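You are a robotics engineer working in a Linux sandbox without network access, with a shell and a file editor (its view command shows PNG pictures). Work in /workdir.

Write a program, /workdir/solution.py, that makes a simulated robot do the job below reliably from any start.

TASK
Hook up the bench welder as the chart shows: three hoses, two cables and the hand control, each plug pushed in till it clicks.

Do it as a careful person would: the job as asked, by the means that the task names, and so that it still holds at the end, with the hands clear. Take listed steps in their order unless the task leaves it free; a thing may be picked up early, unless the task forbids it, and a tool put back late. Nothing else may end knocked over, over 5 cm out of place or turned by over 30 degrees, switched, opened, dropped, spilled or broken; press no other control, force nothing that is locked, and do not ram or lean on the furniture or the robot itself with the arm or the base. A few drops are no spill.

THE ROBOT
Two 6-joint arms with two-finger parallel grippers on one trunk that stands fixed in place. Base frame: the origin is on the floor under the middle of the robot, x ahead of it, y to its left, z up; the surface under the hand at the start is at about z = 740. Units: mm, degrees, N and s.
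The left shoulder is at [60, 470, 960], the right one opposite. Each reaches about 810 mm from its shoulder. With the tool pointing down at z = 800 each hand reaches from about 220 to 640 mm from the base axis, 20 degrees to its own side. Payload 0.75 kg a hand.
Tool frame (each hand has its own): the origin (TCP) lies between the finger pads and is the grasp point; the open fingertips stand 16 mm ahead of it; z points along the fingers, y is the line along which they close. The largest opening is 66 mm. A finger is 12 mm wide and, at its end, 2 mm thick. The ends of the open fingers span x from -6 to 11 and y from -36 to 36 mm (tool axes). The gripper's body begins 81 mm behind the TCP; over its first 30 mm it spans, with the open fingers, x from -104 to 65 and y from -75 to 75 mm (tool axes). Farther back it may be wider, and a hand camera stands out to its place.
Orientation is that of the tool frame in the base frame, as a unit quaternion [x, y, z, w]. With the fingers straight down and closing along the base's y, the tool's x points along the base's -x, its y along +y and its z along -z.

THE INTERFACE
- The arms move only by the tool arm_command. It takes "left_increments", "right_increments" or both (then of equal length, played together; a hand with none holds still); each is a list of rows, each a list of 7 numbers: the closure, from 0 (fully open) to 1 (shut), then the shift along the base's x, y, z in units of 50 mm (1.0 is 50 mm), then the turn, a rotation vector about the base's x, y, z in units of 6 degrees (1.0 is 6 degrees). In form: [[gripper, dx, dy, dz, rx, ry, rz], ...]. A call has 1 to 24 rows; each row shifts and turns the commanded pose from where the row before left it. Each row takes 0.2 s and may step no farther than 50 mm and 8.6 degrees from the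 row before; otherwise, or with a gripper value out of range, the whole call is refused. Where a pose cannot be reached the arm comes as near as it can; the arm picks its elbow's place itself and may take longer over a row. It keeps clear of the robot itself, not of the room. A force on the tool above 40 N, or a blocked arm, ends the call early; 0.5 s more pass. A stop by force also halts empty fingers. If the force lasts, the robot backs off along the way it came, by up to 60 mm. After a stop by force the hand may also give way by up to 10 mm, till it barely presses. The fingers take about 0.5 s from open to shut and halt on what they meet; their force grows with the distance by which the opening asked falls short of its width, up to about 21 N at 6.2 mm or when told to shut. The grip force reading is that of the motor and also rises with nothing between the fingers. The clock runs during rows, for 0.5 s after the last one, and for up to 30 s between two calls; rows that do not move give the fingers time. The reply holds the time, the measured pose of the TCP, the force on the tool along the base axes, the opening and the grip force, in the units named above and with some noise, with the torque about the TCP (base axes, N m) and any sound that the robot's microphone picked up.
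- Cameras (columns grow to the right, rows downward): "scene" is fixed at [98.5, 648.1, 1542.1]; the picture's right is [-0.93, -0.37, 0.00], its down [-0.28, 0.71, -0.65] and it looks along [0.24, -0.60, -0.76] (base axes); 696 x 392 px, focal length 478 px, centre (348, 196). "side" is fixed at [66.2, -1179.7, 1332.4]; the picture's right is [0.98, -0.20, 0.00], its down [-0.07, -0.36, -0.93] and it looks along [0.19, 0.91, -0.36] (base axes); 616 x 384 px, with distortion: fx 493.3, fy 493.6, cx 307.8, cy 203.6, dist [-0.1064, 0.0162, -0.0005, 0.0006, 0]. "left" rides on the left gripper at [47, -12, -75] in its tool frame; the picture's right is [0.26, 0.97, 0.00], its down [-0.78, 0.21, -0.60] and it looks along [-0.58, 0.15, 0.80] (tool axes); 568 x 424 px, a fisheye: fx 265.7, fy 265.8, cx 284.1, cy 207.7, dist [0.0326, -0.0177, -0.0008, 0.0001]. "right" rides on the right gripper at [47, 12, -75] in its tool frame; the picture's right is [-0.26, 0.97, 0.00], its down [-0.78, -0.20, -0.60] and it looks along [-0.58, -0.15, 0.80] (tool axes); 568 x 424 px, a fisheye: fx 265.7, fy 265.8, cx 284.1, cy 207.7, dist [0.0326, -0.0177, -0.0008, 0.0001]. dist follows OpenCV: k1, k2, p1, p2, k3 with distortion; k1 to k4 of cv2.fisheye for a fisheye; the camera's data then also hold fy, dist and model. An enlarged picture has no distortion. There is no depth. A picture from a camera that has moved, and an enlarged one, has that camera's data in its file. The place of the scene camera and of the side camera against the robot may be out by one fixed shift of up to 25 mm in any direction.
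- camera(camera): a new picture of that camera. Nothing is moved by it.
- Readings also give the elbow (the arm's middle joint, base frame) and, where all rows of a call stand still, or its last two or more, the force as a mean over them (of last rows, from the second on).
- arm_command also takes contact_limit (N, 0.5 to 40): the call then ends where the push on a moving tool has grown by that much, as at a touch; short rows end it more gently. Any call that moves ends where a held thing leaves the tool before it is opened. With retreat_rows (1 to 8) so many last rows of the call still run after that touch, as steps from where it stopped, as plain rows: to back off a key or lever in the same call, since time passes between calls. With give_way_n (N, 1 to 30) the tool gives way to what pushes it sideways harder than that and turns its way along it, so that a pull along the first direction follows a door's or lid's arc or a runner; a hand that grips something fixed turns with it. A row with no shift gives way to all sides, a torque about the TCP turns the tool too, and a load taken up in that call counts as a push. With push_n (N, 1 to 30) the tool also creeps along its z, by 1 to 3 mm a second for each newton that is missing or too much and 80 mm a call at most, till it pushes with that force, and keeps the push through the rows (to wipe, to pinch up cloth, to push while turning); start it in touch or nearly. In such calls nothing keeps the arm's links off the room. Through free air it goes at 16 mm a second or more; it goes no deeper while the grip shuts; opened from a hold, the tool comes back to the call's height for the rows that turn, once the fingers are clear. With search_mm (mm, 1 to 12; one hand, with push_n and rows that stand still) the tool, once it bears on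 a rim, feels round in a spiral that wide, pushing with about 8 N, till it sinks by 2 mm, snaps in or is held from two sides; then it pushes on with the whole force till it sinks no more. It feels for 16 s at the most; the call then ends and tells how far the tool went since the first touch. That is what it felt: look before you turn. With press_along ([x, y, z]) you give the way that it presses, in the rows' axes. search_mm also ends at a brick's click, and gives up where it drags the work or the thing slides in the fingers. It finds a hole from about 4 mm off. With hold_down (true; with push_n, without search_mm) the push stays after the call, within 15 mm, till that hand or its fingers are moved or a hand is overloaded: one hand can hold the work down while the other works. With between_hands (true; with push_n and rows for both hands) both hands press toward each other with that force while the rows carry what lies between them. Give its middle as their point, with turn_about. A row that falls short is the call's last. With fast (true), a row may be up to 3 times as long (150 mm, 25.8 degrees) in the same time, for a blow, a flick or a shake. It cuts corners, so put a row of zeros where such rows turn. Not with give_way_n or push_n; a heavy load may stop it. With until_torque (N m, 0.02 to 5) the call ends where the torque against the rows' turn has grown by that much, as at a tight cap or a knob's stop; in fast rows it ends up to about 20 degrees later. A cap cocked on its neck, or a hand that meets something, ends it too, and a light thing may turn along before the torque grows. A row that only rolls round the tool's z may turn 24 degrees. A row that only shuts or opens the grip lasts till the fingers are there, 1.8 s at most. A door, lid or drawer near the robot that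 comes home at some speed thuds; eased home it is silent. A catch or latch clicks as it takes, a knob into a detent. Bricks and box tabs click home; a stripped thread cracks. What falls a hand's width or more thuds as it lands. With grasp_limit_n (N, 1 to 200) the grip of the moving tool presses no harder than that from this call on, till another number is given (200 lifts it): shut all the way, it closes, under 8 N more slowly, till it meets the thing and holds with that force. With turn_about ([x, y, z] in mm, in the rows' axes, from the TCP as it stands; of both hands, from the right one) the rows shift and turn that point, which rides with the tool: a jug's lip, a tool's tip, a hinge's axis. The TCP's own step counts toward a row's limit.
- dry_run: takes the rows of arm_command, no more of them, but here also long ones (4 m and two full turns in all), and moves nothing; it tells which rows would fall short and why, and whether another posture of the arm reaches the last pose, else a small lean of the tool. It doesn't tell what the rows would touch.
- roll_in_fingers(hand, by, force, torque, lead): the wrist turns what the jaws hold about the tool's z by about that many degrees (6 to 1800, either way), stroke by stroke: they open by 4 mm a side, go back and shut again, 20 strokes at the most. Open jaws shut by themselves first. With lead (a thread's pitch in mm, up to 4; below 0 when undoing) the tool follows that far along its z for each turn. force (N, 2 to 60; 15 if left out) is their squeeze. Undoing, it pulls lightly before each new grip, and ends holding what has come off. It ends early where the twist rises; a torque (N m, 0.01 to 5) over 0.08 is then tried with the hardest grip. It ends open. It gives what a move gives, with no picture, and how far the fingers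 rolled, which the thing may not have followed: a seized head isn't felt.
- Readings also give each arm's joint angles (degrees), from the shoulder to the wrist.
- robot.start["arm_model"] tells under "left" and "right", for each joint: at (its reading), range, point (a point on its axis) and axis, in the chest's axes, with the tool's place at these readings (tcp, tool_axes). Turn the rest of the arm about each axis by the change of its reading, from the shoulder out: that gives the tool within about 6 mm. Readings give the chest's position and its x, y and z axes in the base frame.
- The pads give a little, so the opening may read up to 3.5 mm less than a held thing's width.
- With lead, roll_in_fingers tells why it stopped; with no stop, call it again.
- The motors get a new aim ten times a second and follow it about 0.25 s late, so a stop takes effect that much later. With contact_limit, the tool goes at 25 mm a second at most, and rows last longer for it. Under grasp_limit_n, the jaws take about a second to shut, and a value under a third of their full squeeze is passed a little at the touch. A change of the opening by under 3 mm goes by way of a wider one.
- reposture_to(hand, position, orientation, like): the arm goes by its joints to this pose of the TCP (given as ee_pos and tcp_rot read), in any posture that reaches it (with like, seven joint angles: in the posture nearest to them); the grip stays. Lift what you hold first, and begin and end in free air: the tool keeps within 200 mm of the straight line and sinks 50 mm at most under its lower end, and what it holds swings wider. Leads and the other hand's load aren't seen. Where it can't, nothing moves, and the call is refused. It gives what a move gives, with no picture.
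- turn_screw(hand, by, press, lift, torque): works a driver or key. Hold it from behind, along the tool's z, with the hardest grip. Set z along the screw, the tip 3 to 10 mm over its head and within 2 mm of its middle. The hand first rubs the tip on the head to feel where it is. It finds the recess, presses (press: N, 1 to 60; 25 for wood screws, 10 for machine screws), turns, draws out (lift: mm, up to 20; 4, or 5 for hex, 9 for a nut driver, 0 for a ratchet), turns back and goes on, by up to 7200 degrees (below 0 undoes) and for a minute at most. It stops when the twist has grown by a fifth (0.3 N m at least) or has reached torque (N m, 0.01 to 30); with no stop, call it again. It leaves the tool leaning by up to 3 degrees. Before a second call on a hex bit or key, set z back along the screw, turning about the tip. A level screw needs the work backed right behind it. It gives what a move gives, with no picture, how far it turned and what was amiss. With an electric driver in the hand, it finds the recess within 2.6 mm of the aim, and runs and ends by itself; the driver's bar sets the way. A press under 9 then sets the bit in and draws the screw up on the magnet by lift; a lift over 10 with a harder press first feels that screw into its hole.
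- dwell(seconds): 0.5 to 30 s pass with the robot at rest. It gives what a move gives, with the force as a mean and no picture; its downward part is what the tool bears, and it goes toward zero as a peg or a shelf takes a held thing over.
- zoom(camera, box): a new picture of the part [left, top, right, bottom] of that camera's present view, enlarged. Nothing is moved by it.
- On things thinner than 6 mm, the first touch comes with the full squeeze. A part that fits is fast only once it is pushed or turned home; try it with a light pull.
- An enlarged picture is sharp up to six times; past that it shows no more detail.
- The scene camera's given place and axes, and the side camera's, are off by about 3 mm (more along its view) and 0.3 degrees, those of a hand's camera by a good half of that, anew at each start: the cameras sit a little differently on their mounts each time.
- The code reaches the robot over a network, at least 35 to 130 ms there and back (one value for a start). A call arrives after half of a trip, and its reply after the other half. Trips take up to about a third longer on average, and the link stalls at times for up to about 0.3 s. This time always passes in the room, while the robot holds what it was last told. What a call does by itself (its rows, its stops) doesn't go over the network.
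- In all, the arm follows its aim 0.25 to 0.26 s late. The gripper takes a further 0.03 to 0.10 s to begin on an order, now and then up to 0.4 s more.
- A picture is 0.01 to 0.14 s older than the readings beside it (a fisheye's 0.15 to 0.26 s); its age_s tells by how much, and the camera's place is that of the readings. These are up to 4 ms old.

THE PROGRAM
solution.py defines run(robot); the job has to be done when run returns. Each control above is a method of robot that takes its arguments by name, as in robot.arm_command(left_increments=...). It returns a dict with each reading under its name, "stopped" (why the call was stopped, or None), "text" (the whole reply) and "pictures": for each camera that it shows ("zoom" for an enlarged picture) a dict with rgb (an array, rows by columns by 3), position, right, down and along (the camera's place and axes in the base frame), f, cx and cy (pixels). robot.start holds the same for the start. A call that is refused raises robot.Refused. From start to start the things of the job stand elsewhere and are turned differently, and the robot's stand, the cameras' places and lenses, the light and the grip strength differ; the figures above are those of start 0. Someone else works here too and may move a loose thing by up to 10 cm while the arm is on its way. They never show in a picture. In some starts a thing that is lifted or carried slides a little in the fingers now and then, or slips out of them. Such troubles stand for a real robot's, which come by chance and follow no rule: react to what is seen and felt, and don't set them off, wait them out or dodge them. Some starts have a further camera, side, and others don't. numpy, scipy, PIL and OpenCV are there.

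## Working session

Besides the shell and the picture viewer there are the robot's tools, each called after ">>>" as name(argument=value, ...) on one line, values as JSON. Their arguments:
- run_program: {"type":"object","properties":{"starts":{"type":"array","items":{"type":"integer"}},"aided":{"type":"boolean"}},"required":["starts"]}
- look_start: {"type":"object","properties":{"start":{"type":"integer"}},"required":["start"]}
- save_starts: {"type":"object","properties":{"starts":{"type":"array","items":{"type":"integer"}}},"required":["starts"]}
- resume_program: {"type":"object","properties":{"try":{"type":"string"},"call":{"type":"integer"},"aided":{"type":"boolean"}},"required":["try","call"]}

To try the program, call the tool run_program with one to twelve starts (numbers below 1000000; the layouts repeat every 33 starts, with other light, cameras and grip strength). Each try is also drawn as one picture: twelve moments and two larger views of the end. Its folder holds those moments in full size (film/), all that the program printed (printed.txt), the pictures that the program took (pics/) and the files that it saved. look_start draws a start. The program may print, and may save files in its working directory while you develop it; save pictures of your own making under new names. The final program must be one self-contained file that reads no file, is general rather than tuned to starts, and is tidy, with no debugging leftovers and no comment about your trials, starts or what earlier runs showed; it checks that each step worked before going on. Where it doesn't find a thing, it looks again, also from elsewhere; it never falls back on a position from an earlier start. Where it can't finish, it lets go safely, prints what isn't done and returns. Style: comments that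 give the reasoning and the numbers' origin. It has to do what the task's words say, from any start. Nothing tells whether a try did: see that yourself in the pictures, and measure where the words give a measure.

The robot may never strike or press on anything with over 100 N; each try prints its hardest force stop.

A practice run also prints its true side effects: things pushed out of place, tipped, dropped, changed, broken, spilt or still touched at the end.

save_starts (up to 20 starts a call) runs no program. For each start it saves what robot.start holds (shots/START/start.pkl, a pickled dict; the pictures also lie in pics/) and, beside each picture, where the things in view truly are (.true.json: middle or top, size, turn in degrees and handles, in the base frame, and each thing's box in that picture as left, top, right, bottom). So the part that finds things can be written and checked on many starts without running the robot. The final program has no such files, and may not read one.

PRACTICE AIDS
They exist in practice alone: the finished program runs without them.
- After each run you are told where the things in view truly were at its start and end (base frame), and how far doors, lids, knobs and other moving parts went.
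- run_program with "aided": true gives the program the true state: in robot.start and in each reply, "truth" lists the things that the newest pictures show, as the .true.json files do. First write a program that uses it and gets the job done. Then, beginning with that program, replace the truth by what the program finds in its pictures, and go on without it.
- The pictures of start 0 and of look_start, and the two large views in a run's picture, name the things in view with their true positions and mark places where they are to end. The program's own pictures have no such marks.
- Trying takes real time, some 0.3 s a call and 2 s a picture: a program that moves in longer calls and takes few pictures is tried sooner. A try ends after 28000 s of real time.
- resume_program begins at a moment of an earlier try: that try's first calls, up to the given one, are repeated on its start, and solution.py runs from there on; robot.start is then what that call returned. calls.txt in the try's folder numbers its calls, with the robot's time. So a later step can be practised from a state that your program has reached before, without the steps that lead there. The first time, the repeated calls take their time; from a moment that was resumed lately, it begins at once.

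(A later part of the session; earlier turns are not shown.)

```bash
cd /workdir && cat src/h_job.py src/x_dev.py
```

```text
# ---------------------------------------------------------------------------
# The job.
# ---------------------------------------------------------------------------
# The chart: each lead's colour and its sockets, the left one first.  Blue lies inside red's loop and
# green inside black's, so they go first and the outer ones then pass round them.
CHART = [
    ('blue', [('water cooler', 'SUPPLY'), ('torch block', 'COLD')]),
    ('red', [('water cooler', 'RETURN'), ('torch block', 'HOT')]),
    ('green', [('torch block', 'GAS'), ('welder', 'GAS')]),
    ('black', [('torch block', 'POWER'), ('welder', 'MINUS')]),
    ('grey', [('welder', 'REMOTE')]),
    ('yellow', [('welder', 'PLUS'), ('earth block', 'WORK')]),
]
# The fingers lean 42 degrees: with less the gripper's body meets a tall panel, with more the camera meets the table.
PITCH = 42.0
LEVEL = tool_axes(0, PITCH)
FINGER_DROP = 20.0        # the fingertips' lowest corner under the TCP at that lean
CRUISE = 850.0            # at this height of the TCP the fingers pass over plugs that are in
MIRROR = {hand: np.array([1.0, -SENSE[hand], 1.0]) for hand in HANDS}


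def strain(q):
    """0 for an easy posture, growing towards a joint's end, a straight wrist or a straight elbow."""
    if joint_margin(q) < 4 or q[2] < 27:
        return np.inf
    return (max(0, 15 - joint_margin(q)) + 3 * max(0, 16 + q[4]) + max(0, abs(q[3]) - 135)
            + 2 * max(0, 50 - q[2]))


def box_round(middle, half):
    return middle + np.array([(i, j, k) for i in (-1, 0, 1) for j in (-1, 0, 1) for k in (-1, 1)]) * half


class Hold:
    """A plug in the fingers.  Its pose is counted in the hand's level frame: the TCP, with the axes
    that are the base's when the tool has the axes LEVEL."""

    def __init__(self, arm, shape, front, axis):
        self.arm, self.shape = arm, shape
        origin, axes = self.frame()
        # Shutting the fingers centres the plug between them and lines it up with them.
        self.front, self.axis = (front - origin) @ axes * [1, 0, 1], unit(axis @ axes * [1, 0, 1])

    def frame(self):
        p, r = self.arm.pose()
        return p, r @ LEVEL.T

    @property
    def tip(self):
        """The pin's tip in the tool's axes."""
        return (self.front + self.shape.pin * self.axis) @ LEVEL

    def firm(self):
        return abs(self.arm.opening - 2 * self.shape.radius + 1.0) < 2.0       # the pads give by about 1 mm

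    def axes_for(self, socket, roll):
        """The tool's axes that point the plug into a socket."""
        return plug_axes(socket.inward) @ rot_x(roll) @ plug_axes(self.axis).T @ LEVEL

    def measure(self, ring, spread):
        """Fits the plug's pose to a new picture, which is returned with the plug and the fingers masked."""
        origin, axes = self.frame()
        body = origin + axes @ (self.front - 0.7 * self.shape.body * self.axis)
        view = self.arm.picture(np.vstack([box_round(body, [4, 19, 19]), box_round(ring, [1, 20, 22])]), masked=1)
        self.front, self.axis, self.support = fit_plug(view.within(origin, axes), self.shape, self.front, self.axis, spread)
        dev_plug(view.within(origin, axes), self.shape, self.front, self.axis, self.support)  #DEV
        rims = [(s, *(r * c)) for s, r in self.shape.profile[:6] for c in circle(16)]
        view.cover(origin + (self.front + rims @ plug_axes(self.axis).T) @ axes.T)
        view.cover(self.arm.fingers()[1])
        return view


class Job:
    def __init__(self, robot):
        self.arms = {hand: Arm(robot, hand) for hand in HANDS}
        self.bench = Bench(list(self.arms.values()))
        self.busy = None

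    # -- getting about ------------------------------------------------------
    def rest_joints(self, arm):
        return arm.joints_for(MIRROR[arm.hand] * [320, 400, 905], tool_axes(0, 56))

    def use(self, hand):
        """Sends the other arm to rest at its own side."""
        if self.busy and self.busy.hand != hand:
            self.travel(self.busy, self.rest_joints(self.busy))
        self.busy = self.arms.get(hand)
        return self.busy

    def travel(self, arm, q, speed=40.0):
        """To the readings q, over the plugs that are in and well short of the panels."""
        ends = [forward(arm.hand, joints)[0] for joints in (arm.q, q)]
        path = []
        if np.linalg.norm((ends[1] - ends[0])[:2]) > 40:
            low, high = sorted(end[1] for end in ends)
            near = [s.place[0] for s in self.bench.sockets() if low - 90 < s.place[1] < high + 90]
            limit = min(near, default=np.inf) - 55
            path = [bring_point(arm.hand, joints, TCP, np.array([min(x, limit), y, max(z, CRUISE)]))
                    for joints, (x, y, z) in zip((arm.q, q), ends)]
        return arm.follow(path + [q], speed, still=2)

    def survey(self):
        """Each hand looks along the panels from its own side to the middle.  The views lean and turn
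        by turns, which tells the joints' offsets apart."""
        for arm in reversed(self.arms.values()):
            arm.follow([inverse(arm.hand, MIRROR[arm.hand] * [300, 400, 1050], tool_axes(0, 0), 1)])
            arm.reposture(self.rest_joints(arm))
        for hand in HANDS:
            arm, side = self.use(hand), -SENSE[hand]
            for y, z, yaw, roll in ((470, 875, 0, 0), (400, 885, -18, 8), (270, 880, 12, -8),
                                    (170, 890, -15, 8), (70, 870, 8, 0), (30, 885, -22, -8)):
                self.travel(arm, arm.joints_for(MIRROR[hand] * [340, y, z], tool_axes(side * yaw, 54, side * roll)))
                ahead = (arm.where() + 170 * heading(side * yaw)) * [1, 1, 0] + SOCKET_HEIGHT * UP
                self.bench.note(arm, arm.picture(box_round(ahead, [65, 105, 35])))
        trace('bench', [(u.pose) for u in self.bench.units.values()], [(a.offset, a.mount_error) for a in self.arms.values()])  #DEV

    def on_table(self, points):
        """Which points lie on the open table: past the robot's stand and short of the units."""
        free = (points[:, 0] > 205) & (points[:, 0] < max(s.place[0] for s in self.bench.sockets()) + 20)
        for socket in self.bench.sockets():
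            c = (points - socket.place) @ plug_axes(socket.inward)
            free &= (c[:, 0] < -8) | (np.abs(c[:, 1]) > 36)
        return free

    def look(self, spot, yaw):
        """A picture of the table round a spot, from about 200 mm."""
        options = [(strain(q) + abs(swing) + pitch + 0.2 * SENSE[arm.hand] * spot[1], arm.hand, q)
                   for arm in self.arms.values() for swing in (0, -15, 15, -30, 30) for pitch in (36, 44, 52)
                   for q in [arm.joints_for((spot - 60 * heading(yaw + swing)) * [1, 1, 0] + 858 * UP,
                                            tool_axes(yaw + swing, pitch))]]
        _, hand, q = min(options, key=lambda option: option[0])
        arm = self.use(hand)
        self.travel(arm, q)
        return arm.picture(box_round(spot * [1, 1, 0] + TABLE * UP, [80, 100, 10]))

    # -- one plug -----------------------------------------------------------
    def seek(self, colour, socket, leftmost):
        for back, aside in ((100, 0), (100, 110), (100, -110), (180, 0)):
            spot = socket.place + plug_axes(socket.inward) @ [-back, aside, 0]
            view = self.look(spot, yaw_of(socket.inward))
            found = [f for f in find_plugs(view, colour, self.on_table) if f[2] > 0.9]
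            trace('seek', colour, [(f[0], yaw_of(f[1]), f[2]) for f in found])  #DEV
            if found:
                return max(found[:2], key=lambda f: f[0][1] * (1 if leftmost else -1))[:2]

    def grasp_place(self, shape, front, axis):
        """The TCP far enough back for the hand to clear the panel when the plug is home, the fingertips on the table."""
        return front - (13 + shape.body / 4) * axis + (FINGER_DROP - shape.radius) * UP

    def plan_grasp(self, shape, front, axis, socket):
        options = []
        for arm in self.arms.values():
            later = self.plan_entry(arm, socket, (front + shape.pin * axis - self.grasp_place(shape, front, axis))
                                    @ plug_axes(axis) @ LEVEL, lambda roll: plug_axes(socket.inward) @ rot_x(roll) @ LEVEL)[0]
            for swing in (0, -8, 8, -16, 16, -24, 24):
                axes = tool_axes(yaw_of(axis) + swing, PITCH)
                place = self.grasp_place(shape, front, axis)
                cost = max(strain(arm.joints_for(place + rise * UP, axes)) for rise in (0, 35))
                options.append((cost + later + 2 * abs(swing) + 5 * (arm is not self.busy), arm.hand, swing))
        return min(options)

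    def plan_entry(self, arm, socket, tip, axes_for):
        """The cost and the roll about the plug's axis that is easiest on the arm."""
        return min((max(strain(arm.joints_for(socket.place + depth * socket.inward, axes_for(roll), tip))
                        for depth in (-15, 20)) + 0.8 * abs(roll), roll) for roll in range(-30, 31, 6))

    def pick(self, colour, socket, front, axis):
        shape = SHAPES[colour]
        for _ in range(3):
            cost, hand, swing = self.plan_grasp(shape, front, axis, socket)
            trace('plan', cost, hand, swing)  #DEV
            arm = self.use(hand)
            if arm.opening < 50:
                arm.grip(56)
            above = self.grasp_place(shape, front, axis) + 35 * UP - 6 * axis
            self.travel(arm, arm.joints_for(above, tool_axes(yaw_of(axis) + swing, PITCH)))
            middle = front - shape.body / 2 * axis
            view = arm.picture(box_round(middle, [30, 34, 8]))
            found = find_plugs(view, colour, lambda points: np.linalg.norm(points - middle, axis=1) < 45)
            if not found:
                return None
            before = front, axis
            front, axis, support = fit_plug(view, shape, *found[0][:2], [3, 2, 3, 4, 2])
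            dev_plug(view, shape, front, axis, support)  #DEV
            trace('lying', found[0][2], front, yaw_of(axis), np.degrees(axis[2]), support, front - before[0])  #DEV
            if np.linalg.norm(front - before[0]) < 15 and axis @ before[1] > 0.97:
                break
        axes = tool_axes(yaw_of(axis) + swing, PITCH)
        place = self.grasp_place(shape, front, axis)
        arm.grip(2 * shape.radius + 14 + 0.5 * abs(swing))
        arm.nudge(place + 18 * UP, axes)
        arm.nudge(place + 6 * UP, axes)
        trace('above', arm.where() - place, arm.force)  #DEV
        arm.free = False
        arm.nudge(place - 2 * UP, axes, speed=4.0)
        trace('touch', arm.where() - place, arm.force)  #DEV
        arm.nudge(place * [1, 1, 0] + (arm.where()[2] + 0.7) * UP, axes)
        trace('eased', arm.where() - place, arm.force)  #DEV
        arm.grip(0, rows=4)
        hold = Hold(arm, shape, front, axis)
        trace('shut', arm.where() - place, arm.force, arm.opening, hold.front)  #DEV
        arm.nudge(place + 25 * UP - 12 * axis, axes)
        arm.free = True
        return hold

    def insert(self, hold, socket):
        arm, shape, inward = hold.arm, hold.shape, socket.inward
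        frame = plug_axes(inward)
        roll = self.plan_entry(arm, socket, hold.tip, lambda roll: hold.axes_for(socket, roll))[1]
        hole = socket.place

        def joints(depth, aside=0.0, up=0.0):
            return arm.joints_for(hole + frame @ rot_x(roll) @ [depth, aside, up], hold.axes_for(socket, roll), hold.tip)

        def tip():
            return (arm.where(hold.tip) - hole) @ frame

        # Held a little low and to the camera's side, the plug stands against the white panel and the ring shows whole.
        self.travel(arm, joints(-16, 9 * SENSE[arm.hand], -10), speed=25.0)
        view = hold.measure(hole, [2.5, 1.5, 2.5, 1.5, 4])
        hole, rim = fit_ring(view, hole, inward, [3, 4, 4])
        dev_ring(view, hole, inward, rim)  #DEV
        trace('low', roll, hold.front, hold.axis, hold.support, (hole - socket.place) @ frame, rim, arm.q)  #DEV
        for attempt in range(4):
            arm.follow([joints(-20)], 10.0)
            arm.follow([joints(-11)], 10.0, still=2)
            view = hold.measure(hole, [0.7, 0.4, 0.7, 0.7, 1.5])
            hole, rim = fit_ring(view, hole, inward, [0.5, 1, 1])
            dev_ring(view, hole, inward, rim)  #DEV
            trace('aligned', hold.front, hold.axis, hold.support, (hole - socket.place) @ frame, rim, tip())  #DEV
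            for depth in (-7, -3):
                arm.follow([joints(depth)], 10.0)
                trace('near', tip(), arm.force @ frame)  #DEV
            arm.free = False
            arm.follow([joints(4.5)], 3.0)
            trace('enter', tip(), arm.force @ frame)  #DEV
            entered = tip()[0] > 2.5
            arm.free = True
            if entered:
                break
            arm.free = False
            arm.follow([joints(-8)], 10.0)
            arm.free = True
        arm.free = False
        arm.sounds.clear()
        for depth in np.arange(-6, 14, 3) if entered else ():
            arm.follow([joints(shape.pin + depth)], 3.0)
            trace('push', depth, tip() - [shape.pin, 0, 0], arm.force @ frame, arm.sounds, arm.stopped)  #DEV
            if arm.sounds or arm.stopped:
                break
        done = any('snap' in sound for sound in arm.sounds)
        arm.follow([joints(*(tip() @ rot_x(roll) - [0.5, 0, 0]))])
        trace('relaxed', tip() - [shape.pin, 0, 0], arm.force @ frame, arm.sounds)  #DEV
        arm.grip(2 * shape.radius + 12)
        p, r = arm.pose()
        arm.nudge(p - 45 * r[:, 2], r, speed=15.0)
        arm.free = True
        view = arm.picture(box_round(hole - 15 * inward, [20, 30, 25]))
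        front, axis, support = fit_plug(view, shape, hole, inward, [3, 1, 1, 1, 1])
        dev_plug(view, shape, front, axis, support)  #DEV
        trace('seated', (front - hole) @ frame, support, arm.sounds)  #DEV
        return done

    def run(self):
        self.survey()
        for colour, ends in CHART:
            for k, (name, label) in enumerate(ends):
                socket = next(s for s in self.bench.units[name].sockets if s.label == label)
                trace('=====', colour, label, socket.place)  #DEV
                found = self.seek(colour, socket, k == 0)
                hold = found and self.pick(colour, socket, *found)
                done = hold and hold.firm() and self.insert(hold, socket)
                trace('RESULT', colour, label, done)  #DEV
                if not done:
                    print(colour, label, 'failed')
                    self.busy.grip(40)
        self.use(None)


def run(robot):
    Job(robot).run()


import pickle, traceback, time
np.set_printoptions(precision=2, suppress=True, linewidth=250)
_D = dict(n=0, pics=[], im=None, calls=[], truth=None)


def _fmt(x):
    if isinstance(x, (float, np.floating)): return '%.2f' % x
    if isinstance(x, (list, tuple)): return '(' + ' '.join(_fmt(v) for v in x) + ')'
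    return str(x)


def trace(*a):
    with open('trace.txt', 'a') as f: f.write('c%d p%d ' % (_D['n'], len(_D['pics']) - 1) + ' '.join(_fmt(x) for x in a) + '\n')


def _dots(px, col):
    im = _D['im']
    for p in px.reshape(-1, 2):
        if np.abs(p).max() < 5000: cv2.circle(im, (int(p[0] * 8), int(p[1] * 8)), 7, col, -1, cv2.LINE_AA, 3)
    cv2.imwrite('d%03d.jpg' % (len(_D['pics']) - 1), im)


def dev_picture(arm, view):
    _D['pics'].append(dict(n=_D['n'], hand=arm.hand, q=arm.q.copy(), opening=arm.opening, offset=arm.offset.copy(), mount=arm.mount,
                           mount_error=arm.mount_error.copy(), truth=_D['truth'], fits=[], covered=cv2.imencode('.png', view.covered)[1],
                           pic=dict(png=cv2.imencode('.png', view.rgb.astype(np.uint8))[1], f=view.f, cx=view.centre[0] + .5, cy=view.centre[1] + .5)))
    _D['im'] = np.ascontiguousarray((255 * (view.rgb[..., ::-1] / 255) ** 0.75).astype(np.uint8))
    _dots(np.zeros((0, 2)), 0)


def dev_plug(view, shape, front, axis, support):
    A = plug_axes(axis); px = view.project(front + shape.outline((view.place - front) @ A)[0] @ A.T)
    _D['pics'][-1]['fits'].append(('plug', [k for k, v in SHAPES.items() if v is shape][0], view.place, view.axes, front, axis, support))
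    cv2.putText(_D['im'], 'plug %.2f' % support, (400, 25), 0, 0.8, (0, 255, 255), 2)
    _dots(px[view.shows(px)], (255, 255, 0))


def dev_ring(view, middle, inward, rim):
    px = view.project(middle + RING * circle(90) @ np.array([np.cross(UP, inward), UP]))
    _D['pics'][-1]['fits'].append(('ring', view.place, view.axes, middle, inward, rim))
    cv2.putText(_D['im'], 'ring %.2f' % rim, (400, 55), 0, 0.8, (0, 255, 255), 2)
    _dots(np.vstack([px[view.shows(px)], view.project(middle)]), (255, 0, 255))


class _Spy:
    def __init__(self, robot): self._r = robot; self.start = robot.start; self.Refused = robot.Refused

    def __getattr__(self, name):
        def call(**k):
            r = getattr(self._r, name)(**k); _D['n'] += 1
            if r.get('truth'): _D['truth'] = r['truth']
            _D['calls'].append((name, k, {a: b for a, b in r.items() if a not in ('pictures', 'text')}))
            if r.get('heard') or r.get('stopped'): trace('   EVENT', r.get('heard'), r.get('stopped'))
            return r
        return call


_run = run


def run(robot):
    try:
        _run(_Spy(robot))
    except Exception:
        trace(traceback.format_exc()); print('CRASH', traceback.format_exc()[-300:])
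    finally:
        pickle.dump((_D['pics'], _D['calls']), open('log.pkl', 'wb'))
```

```bash
cd /workdir && cat src/c_view.py src/d_ring.py src/e_bench.py
```

```text
# ---------------------------------------------------------------------------
# Pictures.  Only enlarged ones are used: they are free of distortion.
# ---------------------------------------------------------------------------
SCATTER = np.vstack([np.zeros(5), np.random.default_rng(0).normal(size=(1200, 5))])     # trial changes of a pose


class View:
    """A picture and the place and axes (right, down, along) of the camera that took it."""

    def __init__(self, picture, place, axes):
        self.rgb = np.asarray(picture['rgb'], np.float32)
        self.smooth = cv2.GaussianBlur(self.rgb, (0, 0), 0.7)
        self.f = picture['f']
        self.centre = np.array([picture['cx'], picture['cy']]) - 0.5      # as array indices
        self.place, self.axes = place, axes
        self.covered = np.zeros(self.rgb.shape[:2], np.uint8)
        self._slopes = {}

    def within(self, origin, axes):
        """The same picture, with places counted in another frame."""
        view = copy.copy(self)
        view.place, view.axes = (self.place - origin) @ axes, axes.T @ self.axes
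        return view

    def cover(self, points):
        """Masks what lies behind the convex body that has these corners."""
        hull = cv2.convexHull(np.int32(self.project(points).clip(-9999, 9999)))
        cv2.fillConvexPoly(self.covered, hull, 1)
        cv2.polylines(self.covered, [hull], True, 1, 5)

    def project(self, points):
        c = (points - self.place) @ self.axes
        return self.centre + self.f * c[..., :2] / np.maximum(c[..., 2:], 1e-3)

    def rays(self, pixels):
        """Directions in the camera's own axes."""
        return np.concatenate([(pixels - self.centre) / self.f, np.ones(pixels.shape[:-1] + (1,))], -1)

    def shows(self, pixels, margin=2):
        size = np.array(self.rgb.shape[1::-1])
        return ((pixels >= margin) & (pixels <= size - 1 - margin)).all(-1) & (sample(self.covered, pixels) == 0)

    def slopes(self, blur):
        """The gradients of the colours' logarithms, so that edges count alike in shade and light."""
        if blur not in self._slopes:
            smooth = np.log(cv2.GaussianBlur(self.rgb, (0, 0), blur) + 14.0)
            self._slopes[blur] = [cv2.Scharr(smooth, -1, *d) * (2.5 * blur / 32) for d in ((1, 0), (0, 1))]
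        return self._slopes[blur]

    def contrast(self, pixels, normals, blur):
        """The strength of an edge across each normal, less what runs the other way."""
        gx, gy = (sample(g, pixels) for g in self.slopes(blur))
        across = np.linalg.norm(gx * normals[..., :1] + gy * normals[..., 1:], axis=-1)
        along = np.linalg.norm(gy * normals[..., :1] - gx * normals[..., 1:], axis=-1)
        return np.maximum(across - along, 0)


def sample(image, pixels):
    """Interpolated values at any array of pixel places."""
    flat = np.clip(pixels.reshape(-1, 2), -9, 9999).astype(np.float32)
    padded = np.concatenate([flat, np.zeros((-len(flat) % 512, 2), np.float32)]).reshape(-1, 512, 2)
    values = cv2.remap(image, padded, None, cv2.INTER_LINEAR, borderMode=cv2.BORDER_REPLICATE)
    return values.reshape((-1,) + image.shape[2:])[:len(flat)].reshape(pixels.shape[:-1] + image.shape[2:])


def seek_edges(view, pixels, normals, reach, blur):
    """For each pixel, the distance along its normal to the likeliest edge, and that edge's strength."""
    steps = np.linspace(-reach, reach, 25)
    strength = view.contrast(pixels[:, None] + steps[:, None] * normals[:, None], normals[:, None], blur)
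    peak = np.zeros_like(strength, bool)
    peak[:, 1:-1] = (strength[:, 1:-1] >= strength[:, :-2]) & (strength[:, 1:-1] > strength[:, 2:])
    best = np.argmax(peak * np.sqrt(strength) * np.exp(-(steps / reach) ** 2), 1).clip(1, len(steps) - 2)
    rows = np.arange(len(pixels))
    before, at, after = (strength[rows, best + k] for k in (-1, 0, 1))
    shift = np.clip(0.5 * (after - before) / np.maximum(2 * at - before - after, 1e-6), -1, 1)
    return steps[best] + shift * (steps[1] - steps[0]), at * peak[rows, best] * view.shows(pixels)



# ---------------------------------------------------------------------------
# A socket is a black hole in a coloured ring on a white, upright panel.
# Each point of the ring's rim gives a plane through the camera that touches the
# ring; these planes are linear in the ring's middle.
# ---------------------------------------------------------------------------
RING = 17.0               # outer radius
TABLE = 740.0
SOCKET_HEIGHT = TABLE + 55.0


def circle(count):
    a = np.linspace(0, 2 * np.pi, count, endpoint=False)
    return np.c_[np.cos(a), np.sin(a)]


def ellipse_points(ellipse, count):
    """Points of an OpenCV ellipse and its outward normals."""
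    middle, size, angle = ellipse
    axes = rot_z(angle)[:2, :2].T
    return middle + circle(count) * size / 2 @ axes, unit(circle(count) / size @ axes)


def off_ellipse(ellipse, pixels):
    middle, size, angle = ellipse
    return (np.linalg.norm((pixels - middle) @ rot_z(angle)[:2, :2] / size * 2, axis=1) - 1) * np.mean(size) / 2


def rim_steps(view, pixels, normals, level):
    """How clearly each pixel lies on a step from the ring's colour (2.5 px in) to a white above level (2.5 px out)."""
    inner, outer = (sample(view.smooth, pixels + k * normals) for k in (-2.5, 2.5))
    white = outer.min(-1) > np.maximum(0.7 * outer.max(-1), level)
    return np.clip(1 - inner.min(-1) / (outer.min(-1) + 1), 0, 0.4) * white * view.shows(pixels)


def seek_rim(view, pixels, normals, level, reach):
    """The rim's pixels near those given (the steepest rise towards white), and which of them are clear."""
    steps = np.arange(-reach - 1, reach + 1.1, 0.25)
    whiteness = sample(view.smooth, pixels[:, None] + steps[:, None] * normals[:, None]).min(-1)
    rise = whiteness[:, 4:] - whiteness[:, :-4]
    steps = steps[2:-2]
    weight = np.maximum(rise - 0.6 * rise.max(1, keepdims=True), 0)
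    weight *= np.abs(steps - steps[rise.argmax(1), None]) < 2
    found = pixels + (weight @ steps / (weight.sum(1) + 1e-9))[:, None] * normals
    inside = (rise.argmax(1) > 0) & (rise.argmax(1) < len(steps) - 1)
    return found, inside & (rim_steps(view, found, normals, level) > 0.15)


def touching_planes(view, pixels, normals):
    """The planes' normals in the camera's axes, pointing away from the ring."""
    return unit(np.c_[normals, -(normals * view.rays(pixels)[:, :2]).sum(1)])


def plane_gaps(planes, middle, facing):
    """By how many mm a ring juts through each plane (all in the camera's axes)."""
    return planes @ middle + RING * np.sqrt(1 - (planes @ facing) ** 2)


class Ring:
    """A ring as one picture shows it."""

    def __init__(self, view, planes, colour, hole):
        self.planes, self.colour = planes, colour
        facing = heading(0) @ view.axes              # the panels face the robot within about 10 degrees
        middle = np.linalg.lstsq(planes, -plane_gaps(planes, np.zeros(3), facing), rcond=None)[0]
        self.middle = middle
        self.pixels_per_mm = view.f / np.linalg.norm(middle)
        if colour.min() > 0.62 * colour.max():
            self.kind = 'wide' if hole > 0.315 else 'grey'      # holes of 0.345 and 0.287 of the ring's width
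        else:
            self.kind = ('red', 'green', 'blue')[colour.argmax()]
        self.socket = None


def find_rings(view):
    """The empty sockets of which at least 60 % of the rim show."""
    value = view.smooth.max(2)
    dark = np.uint8(value < 0.42 * cv2.morphologyEx(value, cv2.MORPH_CLOSE, np.ones((71, 71), np.uint8)))
    rings = []
    for contour in cv2.findContours(dark, cv2.RETR_LIST, cv2.CHAIN_APPROX_NONE)[0]:
        if not 12 <= len(contour) <= 260:
            continue
        middle, size, angle = hole = cv2.fitEllipse(contour)
        if not 3 < min(size) <= max(size) < 2 * min(size) or not view.shows(np.array(middle)):
            continue
        if np.abs(off_ellipse(hole, contour[:, 0])).max() > 0.9 + 0.04 * size[0] or not dark[int(middle[1]), int(middle[0])]:
            continue
        size = np.add(size, 1.0)                     # the contour runs through the last dark pixels
        colour = np.median(sample(view.smooth, ellipse_points((middle, 2 * size, angle), 36)[0]), 0)
        # A small hole's shape says little about the ring's, so several squeezes are tried with each size.
        squeezed = [np.sqrt(size.prod()) * np.array([k, 1 / k]) for k in np.linspace(0.75, 1.0, 8)]
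        trials = [(middle, s * k, angle) for s in squeezed for k in np.geomspace(2.4, 6.2, 28)]
        pixels, normals = (np.array(a) for a in zip(*(ellipse_points(e, 24) for e in trials)))
        ellipse = trials[rim_steps(view, pixels, normals, 0.8 * colour.max()).mean(1).argmax()]
        for reach, slack in ((3 + 0.05 * max(ellipse[1]), 2.0), (3.0, 0.8), (1.5, 0.5)):
            pixels, normals = ellipse_points(ellipse, 72)
            pixels, clear = seek_rim(view, pixels, normals, 0.8 * colour.max(), reach)
            good = clear
            for tolerance in (3 * slack, slack):
                if good.sum() >= 30:
                    ellipse = cv2.fitEllipse(np.float32(pixels[good]))
                    good = clear & (np.abs(off_ellipse(ellipse, pixels)) < tolerance)
            if good.sum() < 30:
                break
        width = np.sqrt(np.prod(ellipse[1]))
        if good.sum() >= 44 and np.linalg.norm(np.subtract(ellipse[0], middle)) < 0.04 * width:
            planes = touching_planes(view, pixels[good], normals[good])
            rings.append(Ring(view, planes, colour, np.sqrt(size.prod()) / width))
    return rings


def fit_ring(view, middle, inward, spread):
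    """The middle of a partly hidden ring near the given one, and the share of its rim that was found.

    spread is the doubt about its place: inward, sideways and up."""
    axes = np.array([inward, np.cross(UP, inward), UP])
    spread, spokes = np.asarray(spread, float), circle(120) @ axes[1:]
    pixels = view.project(middle + RING * spokes)
    normals = unit(np.roll(pixels, 1, 0) - np.roll(pixels, -1, 0))[:, ::-1] * [1, -1]
    normals *= np.sign(normals[0] @ (pixels[0] - view.project(middle)))
    level = 0.55 * np.percentile(sample(view.smooth, view.project(middle + 1.3 * RING * spokes)).min(-1), 92)
    change = np.zeros(3)
    for share in (1.0, 0.4, 0.15):
        trials = change + share * spread * SCATTER[:, :3]
        steps = rim_steps(view, view.project((middle + trials @ axes)[:, None] + RING * spokes), normals, level)
        change = trials[np.argmax(steps.mean(1) - 0.001 * ((trials / spread) ** 2).sum(1))]
    for reach in (4.0, 2.5, 2.0):
        pixels, clear = seek_rim(view, view.project(middle + change @ axes + RING * spokes), normals, level, reach)
        planes = touching_planes(view, pixels[clear], normals[clear])
        slopes = planes @ view.axes.T @ axes.T
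        gaps = plane_gaps(planes, (middle - view.place) @ view.axes, inward @ view.axes)
        for _ in range(4):
            weight = 0.5 / (0.08 ** 2 + (gaps + slopes @ change) ** 2)       # a rim is found within 0.08 mm
            change = -np.linalg.solve(slopes.T * weight @ slopes + np.diag(spread ** -2.0), slopes.T * weight @ gaps)
    return middle + change @ axes, np.sum(np.abs(gaps + slopes @ change) < 0.15) / len(spokes)


# ---------------------------------------------------------------------------
# The bench: where the four units stand.  The rings also serve to calibrate the
# arms, so the units' poses, the joints' offsets and the cameras' mounts are
# fitted together to all the rings seen so far.
# ---------------------------------------------------------------------------
# Each unit's sockets from left to right, as its panel and the chart name them, and their spacing.
UNITS = {
    'water cooler': (62.0, [('RETURN', 'red'), ('SUPPLY', 'blue')]),
    'torch block': (60.0, [('COLD', 'blue'), ('HOT', 'red'), ('POWER', 'grey'), ('GAS', 'green')]),
    'welder': (58.0, [('GAS', 'green'), ('MINUS', 'grey'), ('REMOTE', 'wide'), ('PLUS', 'grey')]),
    'earth block': (0.0, [('WORK', 'grey')]),
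}
OFFSET_SD = np.array([1.5, 1.5, 1.5, 2.0, 2.0, 4.0])       # the readings are out by 2 to 6 degrees in all
MOUNT_SD = np.array([1.7, 1.7, 1.7, 0.2, 0.2, 0.2])        # a good half of 3 mm and 0.3 degrees
SLACK_SD = np.full(6, 0.15)                                # the part of the offsets that changes with the posture


class Unit:
    def __init__(self, name, spacing, sockets):
        self.name, self.spacing = name, spacing
        self.pose = None                                   # x, y of the middle of its sockets, and yaw
        self.sockets = [Socket(self, label, kind, ((len(sockets) - 1) / 2 - k) * spacing)
                        for k, (label, kind) in enumerate(sockets)]


class Socket:
    def __init__(self, owner, label, kind, shift):
        self.unit, self.label, self.kind, self.shift = owner, label, kind, shift

    def __str__(self):
        return f"the {self.unit.name}'s {self.label} socket"

    @property
    def inward(self):
        return heading(self.unit.pose[2])

    @property
    def place(self):
        x, y, yaw = self.unit.pose
        return np.array([x, y, SOCKET_HEIGHT]) + self.shift * heading(yaw + 90)


class Sighting:
    """The rings of one picture."""

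    def __init__(self, arm, rings):
        self.arm, self.q, self.rings = arm, arm.q.copy(), rings
        self.slack = np.zeros(6)

    def place_of(self, ring):
        place, axes = self.arm.camera(self.q + self.slack)
        return place + axes @ ring.middle

    def misfit(self):
        """The rims' errors in units of their scatter."""
        place, axes = self.arm.camera(self.q + self.slack)
        errors = []
        for ring in self.rings:
            if ring.socket:
                gaps = plane_gaps(ring.planes, (ring.socket.place - place) @ axes, ring.socket.inward @ axes)
                # Blur widens or narrows a whole rim alike, so its mean gap counts for little.
                errors.append((gaps - 0.9 * gaps.mean()) * ring.pixels_per_mm / 0.3)
        return np.concatenate(errors)


class Bench:
    def __init__(self, arms):
        self.arms = arms
        self.units = {name: Unit(name, *row) for name, row in UNITS.items()}
        self.sightings = []

    def sockets(self):
        return [socket for u in self.units.values() if u.pose is not None for socket in u.sockets]

    def note(self, arm, view):
        """Adds the rings that a picture shows."""
        sighting = Sighting(arm, find_rings(view))
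        sighting.rings = [r for r in sighting.rings if abs(sighting.place_of(r)[2] - SOCKET_HEIGHT) < 45]
        self.sightings.append(sighting)
        self.name_pairs(sighting)
        self.adjust()
        if self.name_singles():
            self.adjust()

    def name_pairs(self, sighting):
        """Two rings side by side tell which they are: no pair of kinds occurs twice."""
        rings = sorted(sighting.rings, key=lambda ring: -sighting.place_of(ring)[1])
        for left, right in zip(rings, rings[1:]):
            gap = sighting.place_of(left) - sighting.place_of(right)
            for u in self.units.values():
                for a, b in zip(u.sockets, u.sockets[1:]):
                    if (a.kind, b.kind) == (left.kind, right.kind) and abs(gap[1] - u.spacing) < 9 and abs(gap[0]) < 35:
                        left.socket, right.socket = a, b
                        if u.pose is None:
                            u.pose = sighting.place_of(left) * [1, 1, 0] - [0, a.shift, 0]

    def name_singles(self):
        """Names lone rings by the units already placed; the lone grey one right of the welder is WORK."""
        welder, earth = self.units['welder'], self.units['earth block']
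        named = False
        for sighting in self.sightings:
            for ring in (r for r in sighting.rings if not r.socket):
                place = sighting.place_of(ring)
                if earth.pose is None and welder.pose is not None and ring.kind == 'grey':
                    if place[1] < welder.sockets[-1].place[1] - 50:
                        earth.pose = place * [1, 1, 0]
                for socket in self.sockets():
                    if socket.kind == ring.kind and np.linalg.norm((socket.place - place) * [0.5, 1, 0.5]) < 20:
                        ring.socket, named = socket, True
        return named

    def adjust(self):
        """Gauss-Newton steps on all the unknowns, which are changed in place."""
        sightings = [s for s in self.sightings if any(ring.socket for ring in s.rings)]
        blocks = [(a.offset, OFFSET_SD) for a in self.arms] + [(a.mount_error, MOUNT_SD) for a in self.arms]
        blocks += [(u.pose, np.array([1e4, 1e4, 15.0])) for u in self.units.values() if u.pose is not None]
        blocks += [(s.slack, SLACK_SD) for s in sightings]
        ends = np.cumsum([len(values) for values, _ in blocks])
        index = {id(values): np.arange(end - len(values), end) for (values, _), end in zip(blocks, ends)}
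        prior = np.concatenate([sd ** -2.0 for _, sd in blocks])
        for _ in range(8):
            normal, pull = np.diag(prior), -prior * np.concatenate([values for values, _ in blocks])
            for s in sightings:
                used = [s.arm.offset, s.arm.mount_error, s.slack]
                used += [u.pose for u in {ring.socket.unit for ring in s.rings if ring.socket}]
                misfit, rows = s.misfit(), []
                for values in used:
                    for k in range(len(values)):
                        values[k] += 1e-3
                        rows.append((s.misfit() - misfit) / 1e-3)
                        values[k] -= 1e-3
                rows, at = np.array(rows), np.concatenate([index[id(values)] for values in used])
                normal[np.ix_(at, at)] += rows @ rows.T
                pull[at] -= rows @ misfit
            step = np.linalg.solve(normal, pull)
            for values, _ in blocks:
                values += step[index[id(values)]]
            if np.abs(step).max() < 0.3:
                break
```

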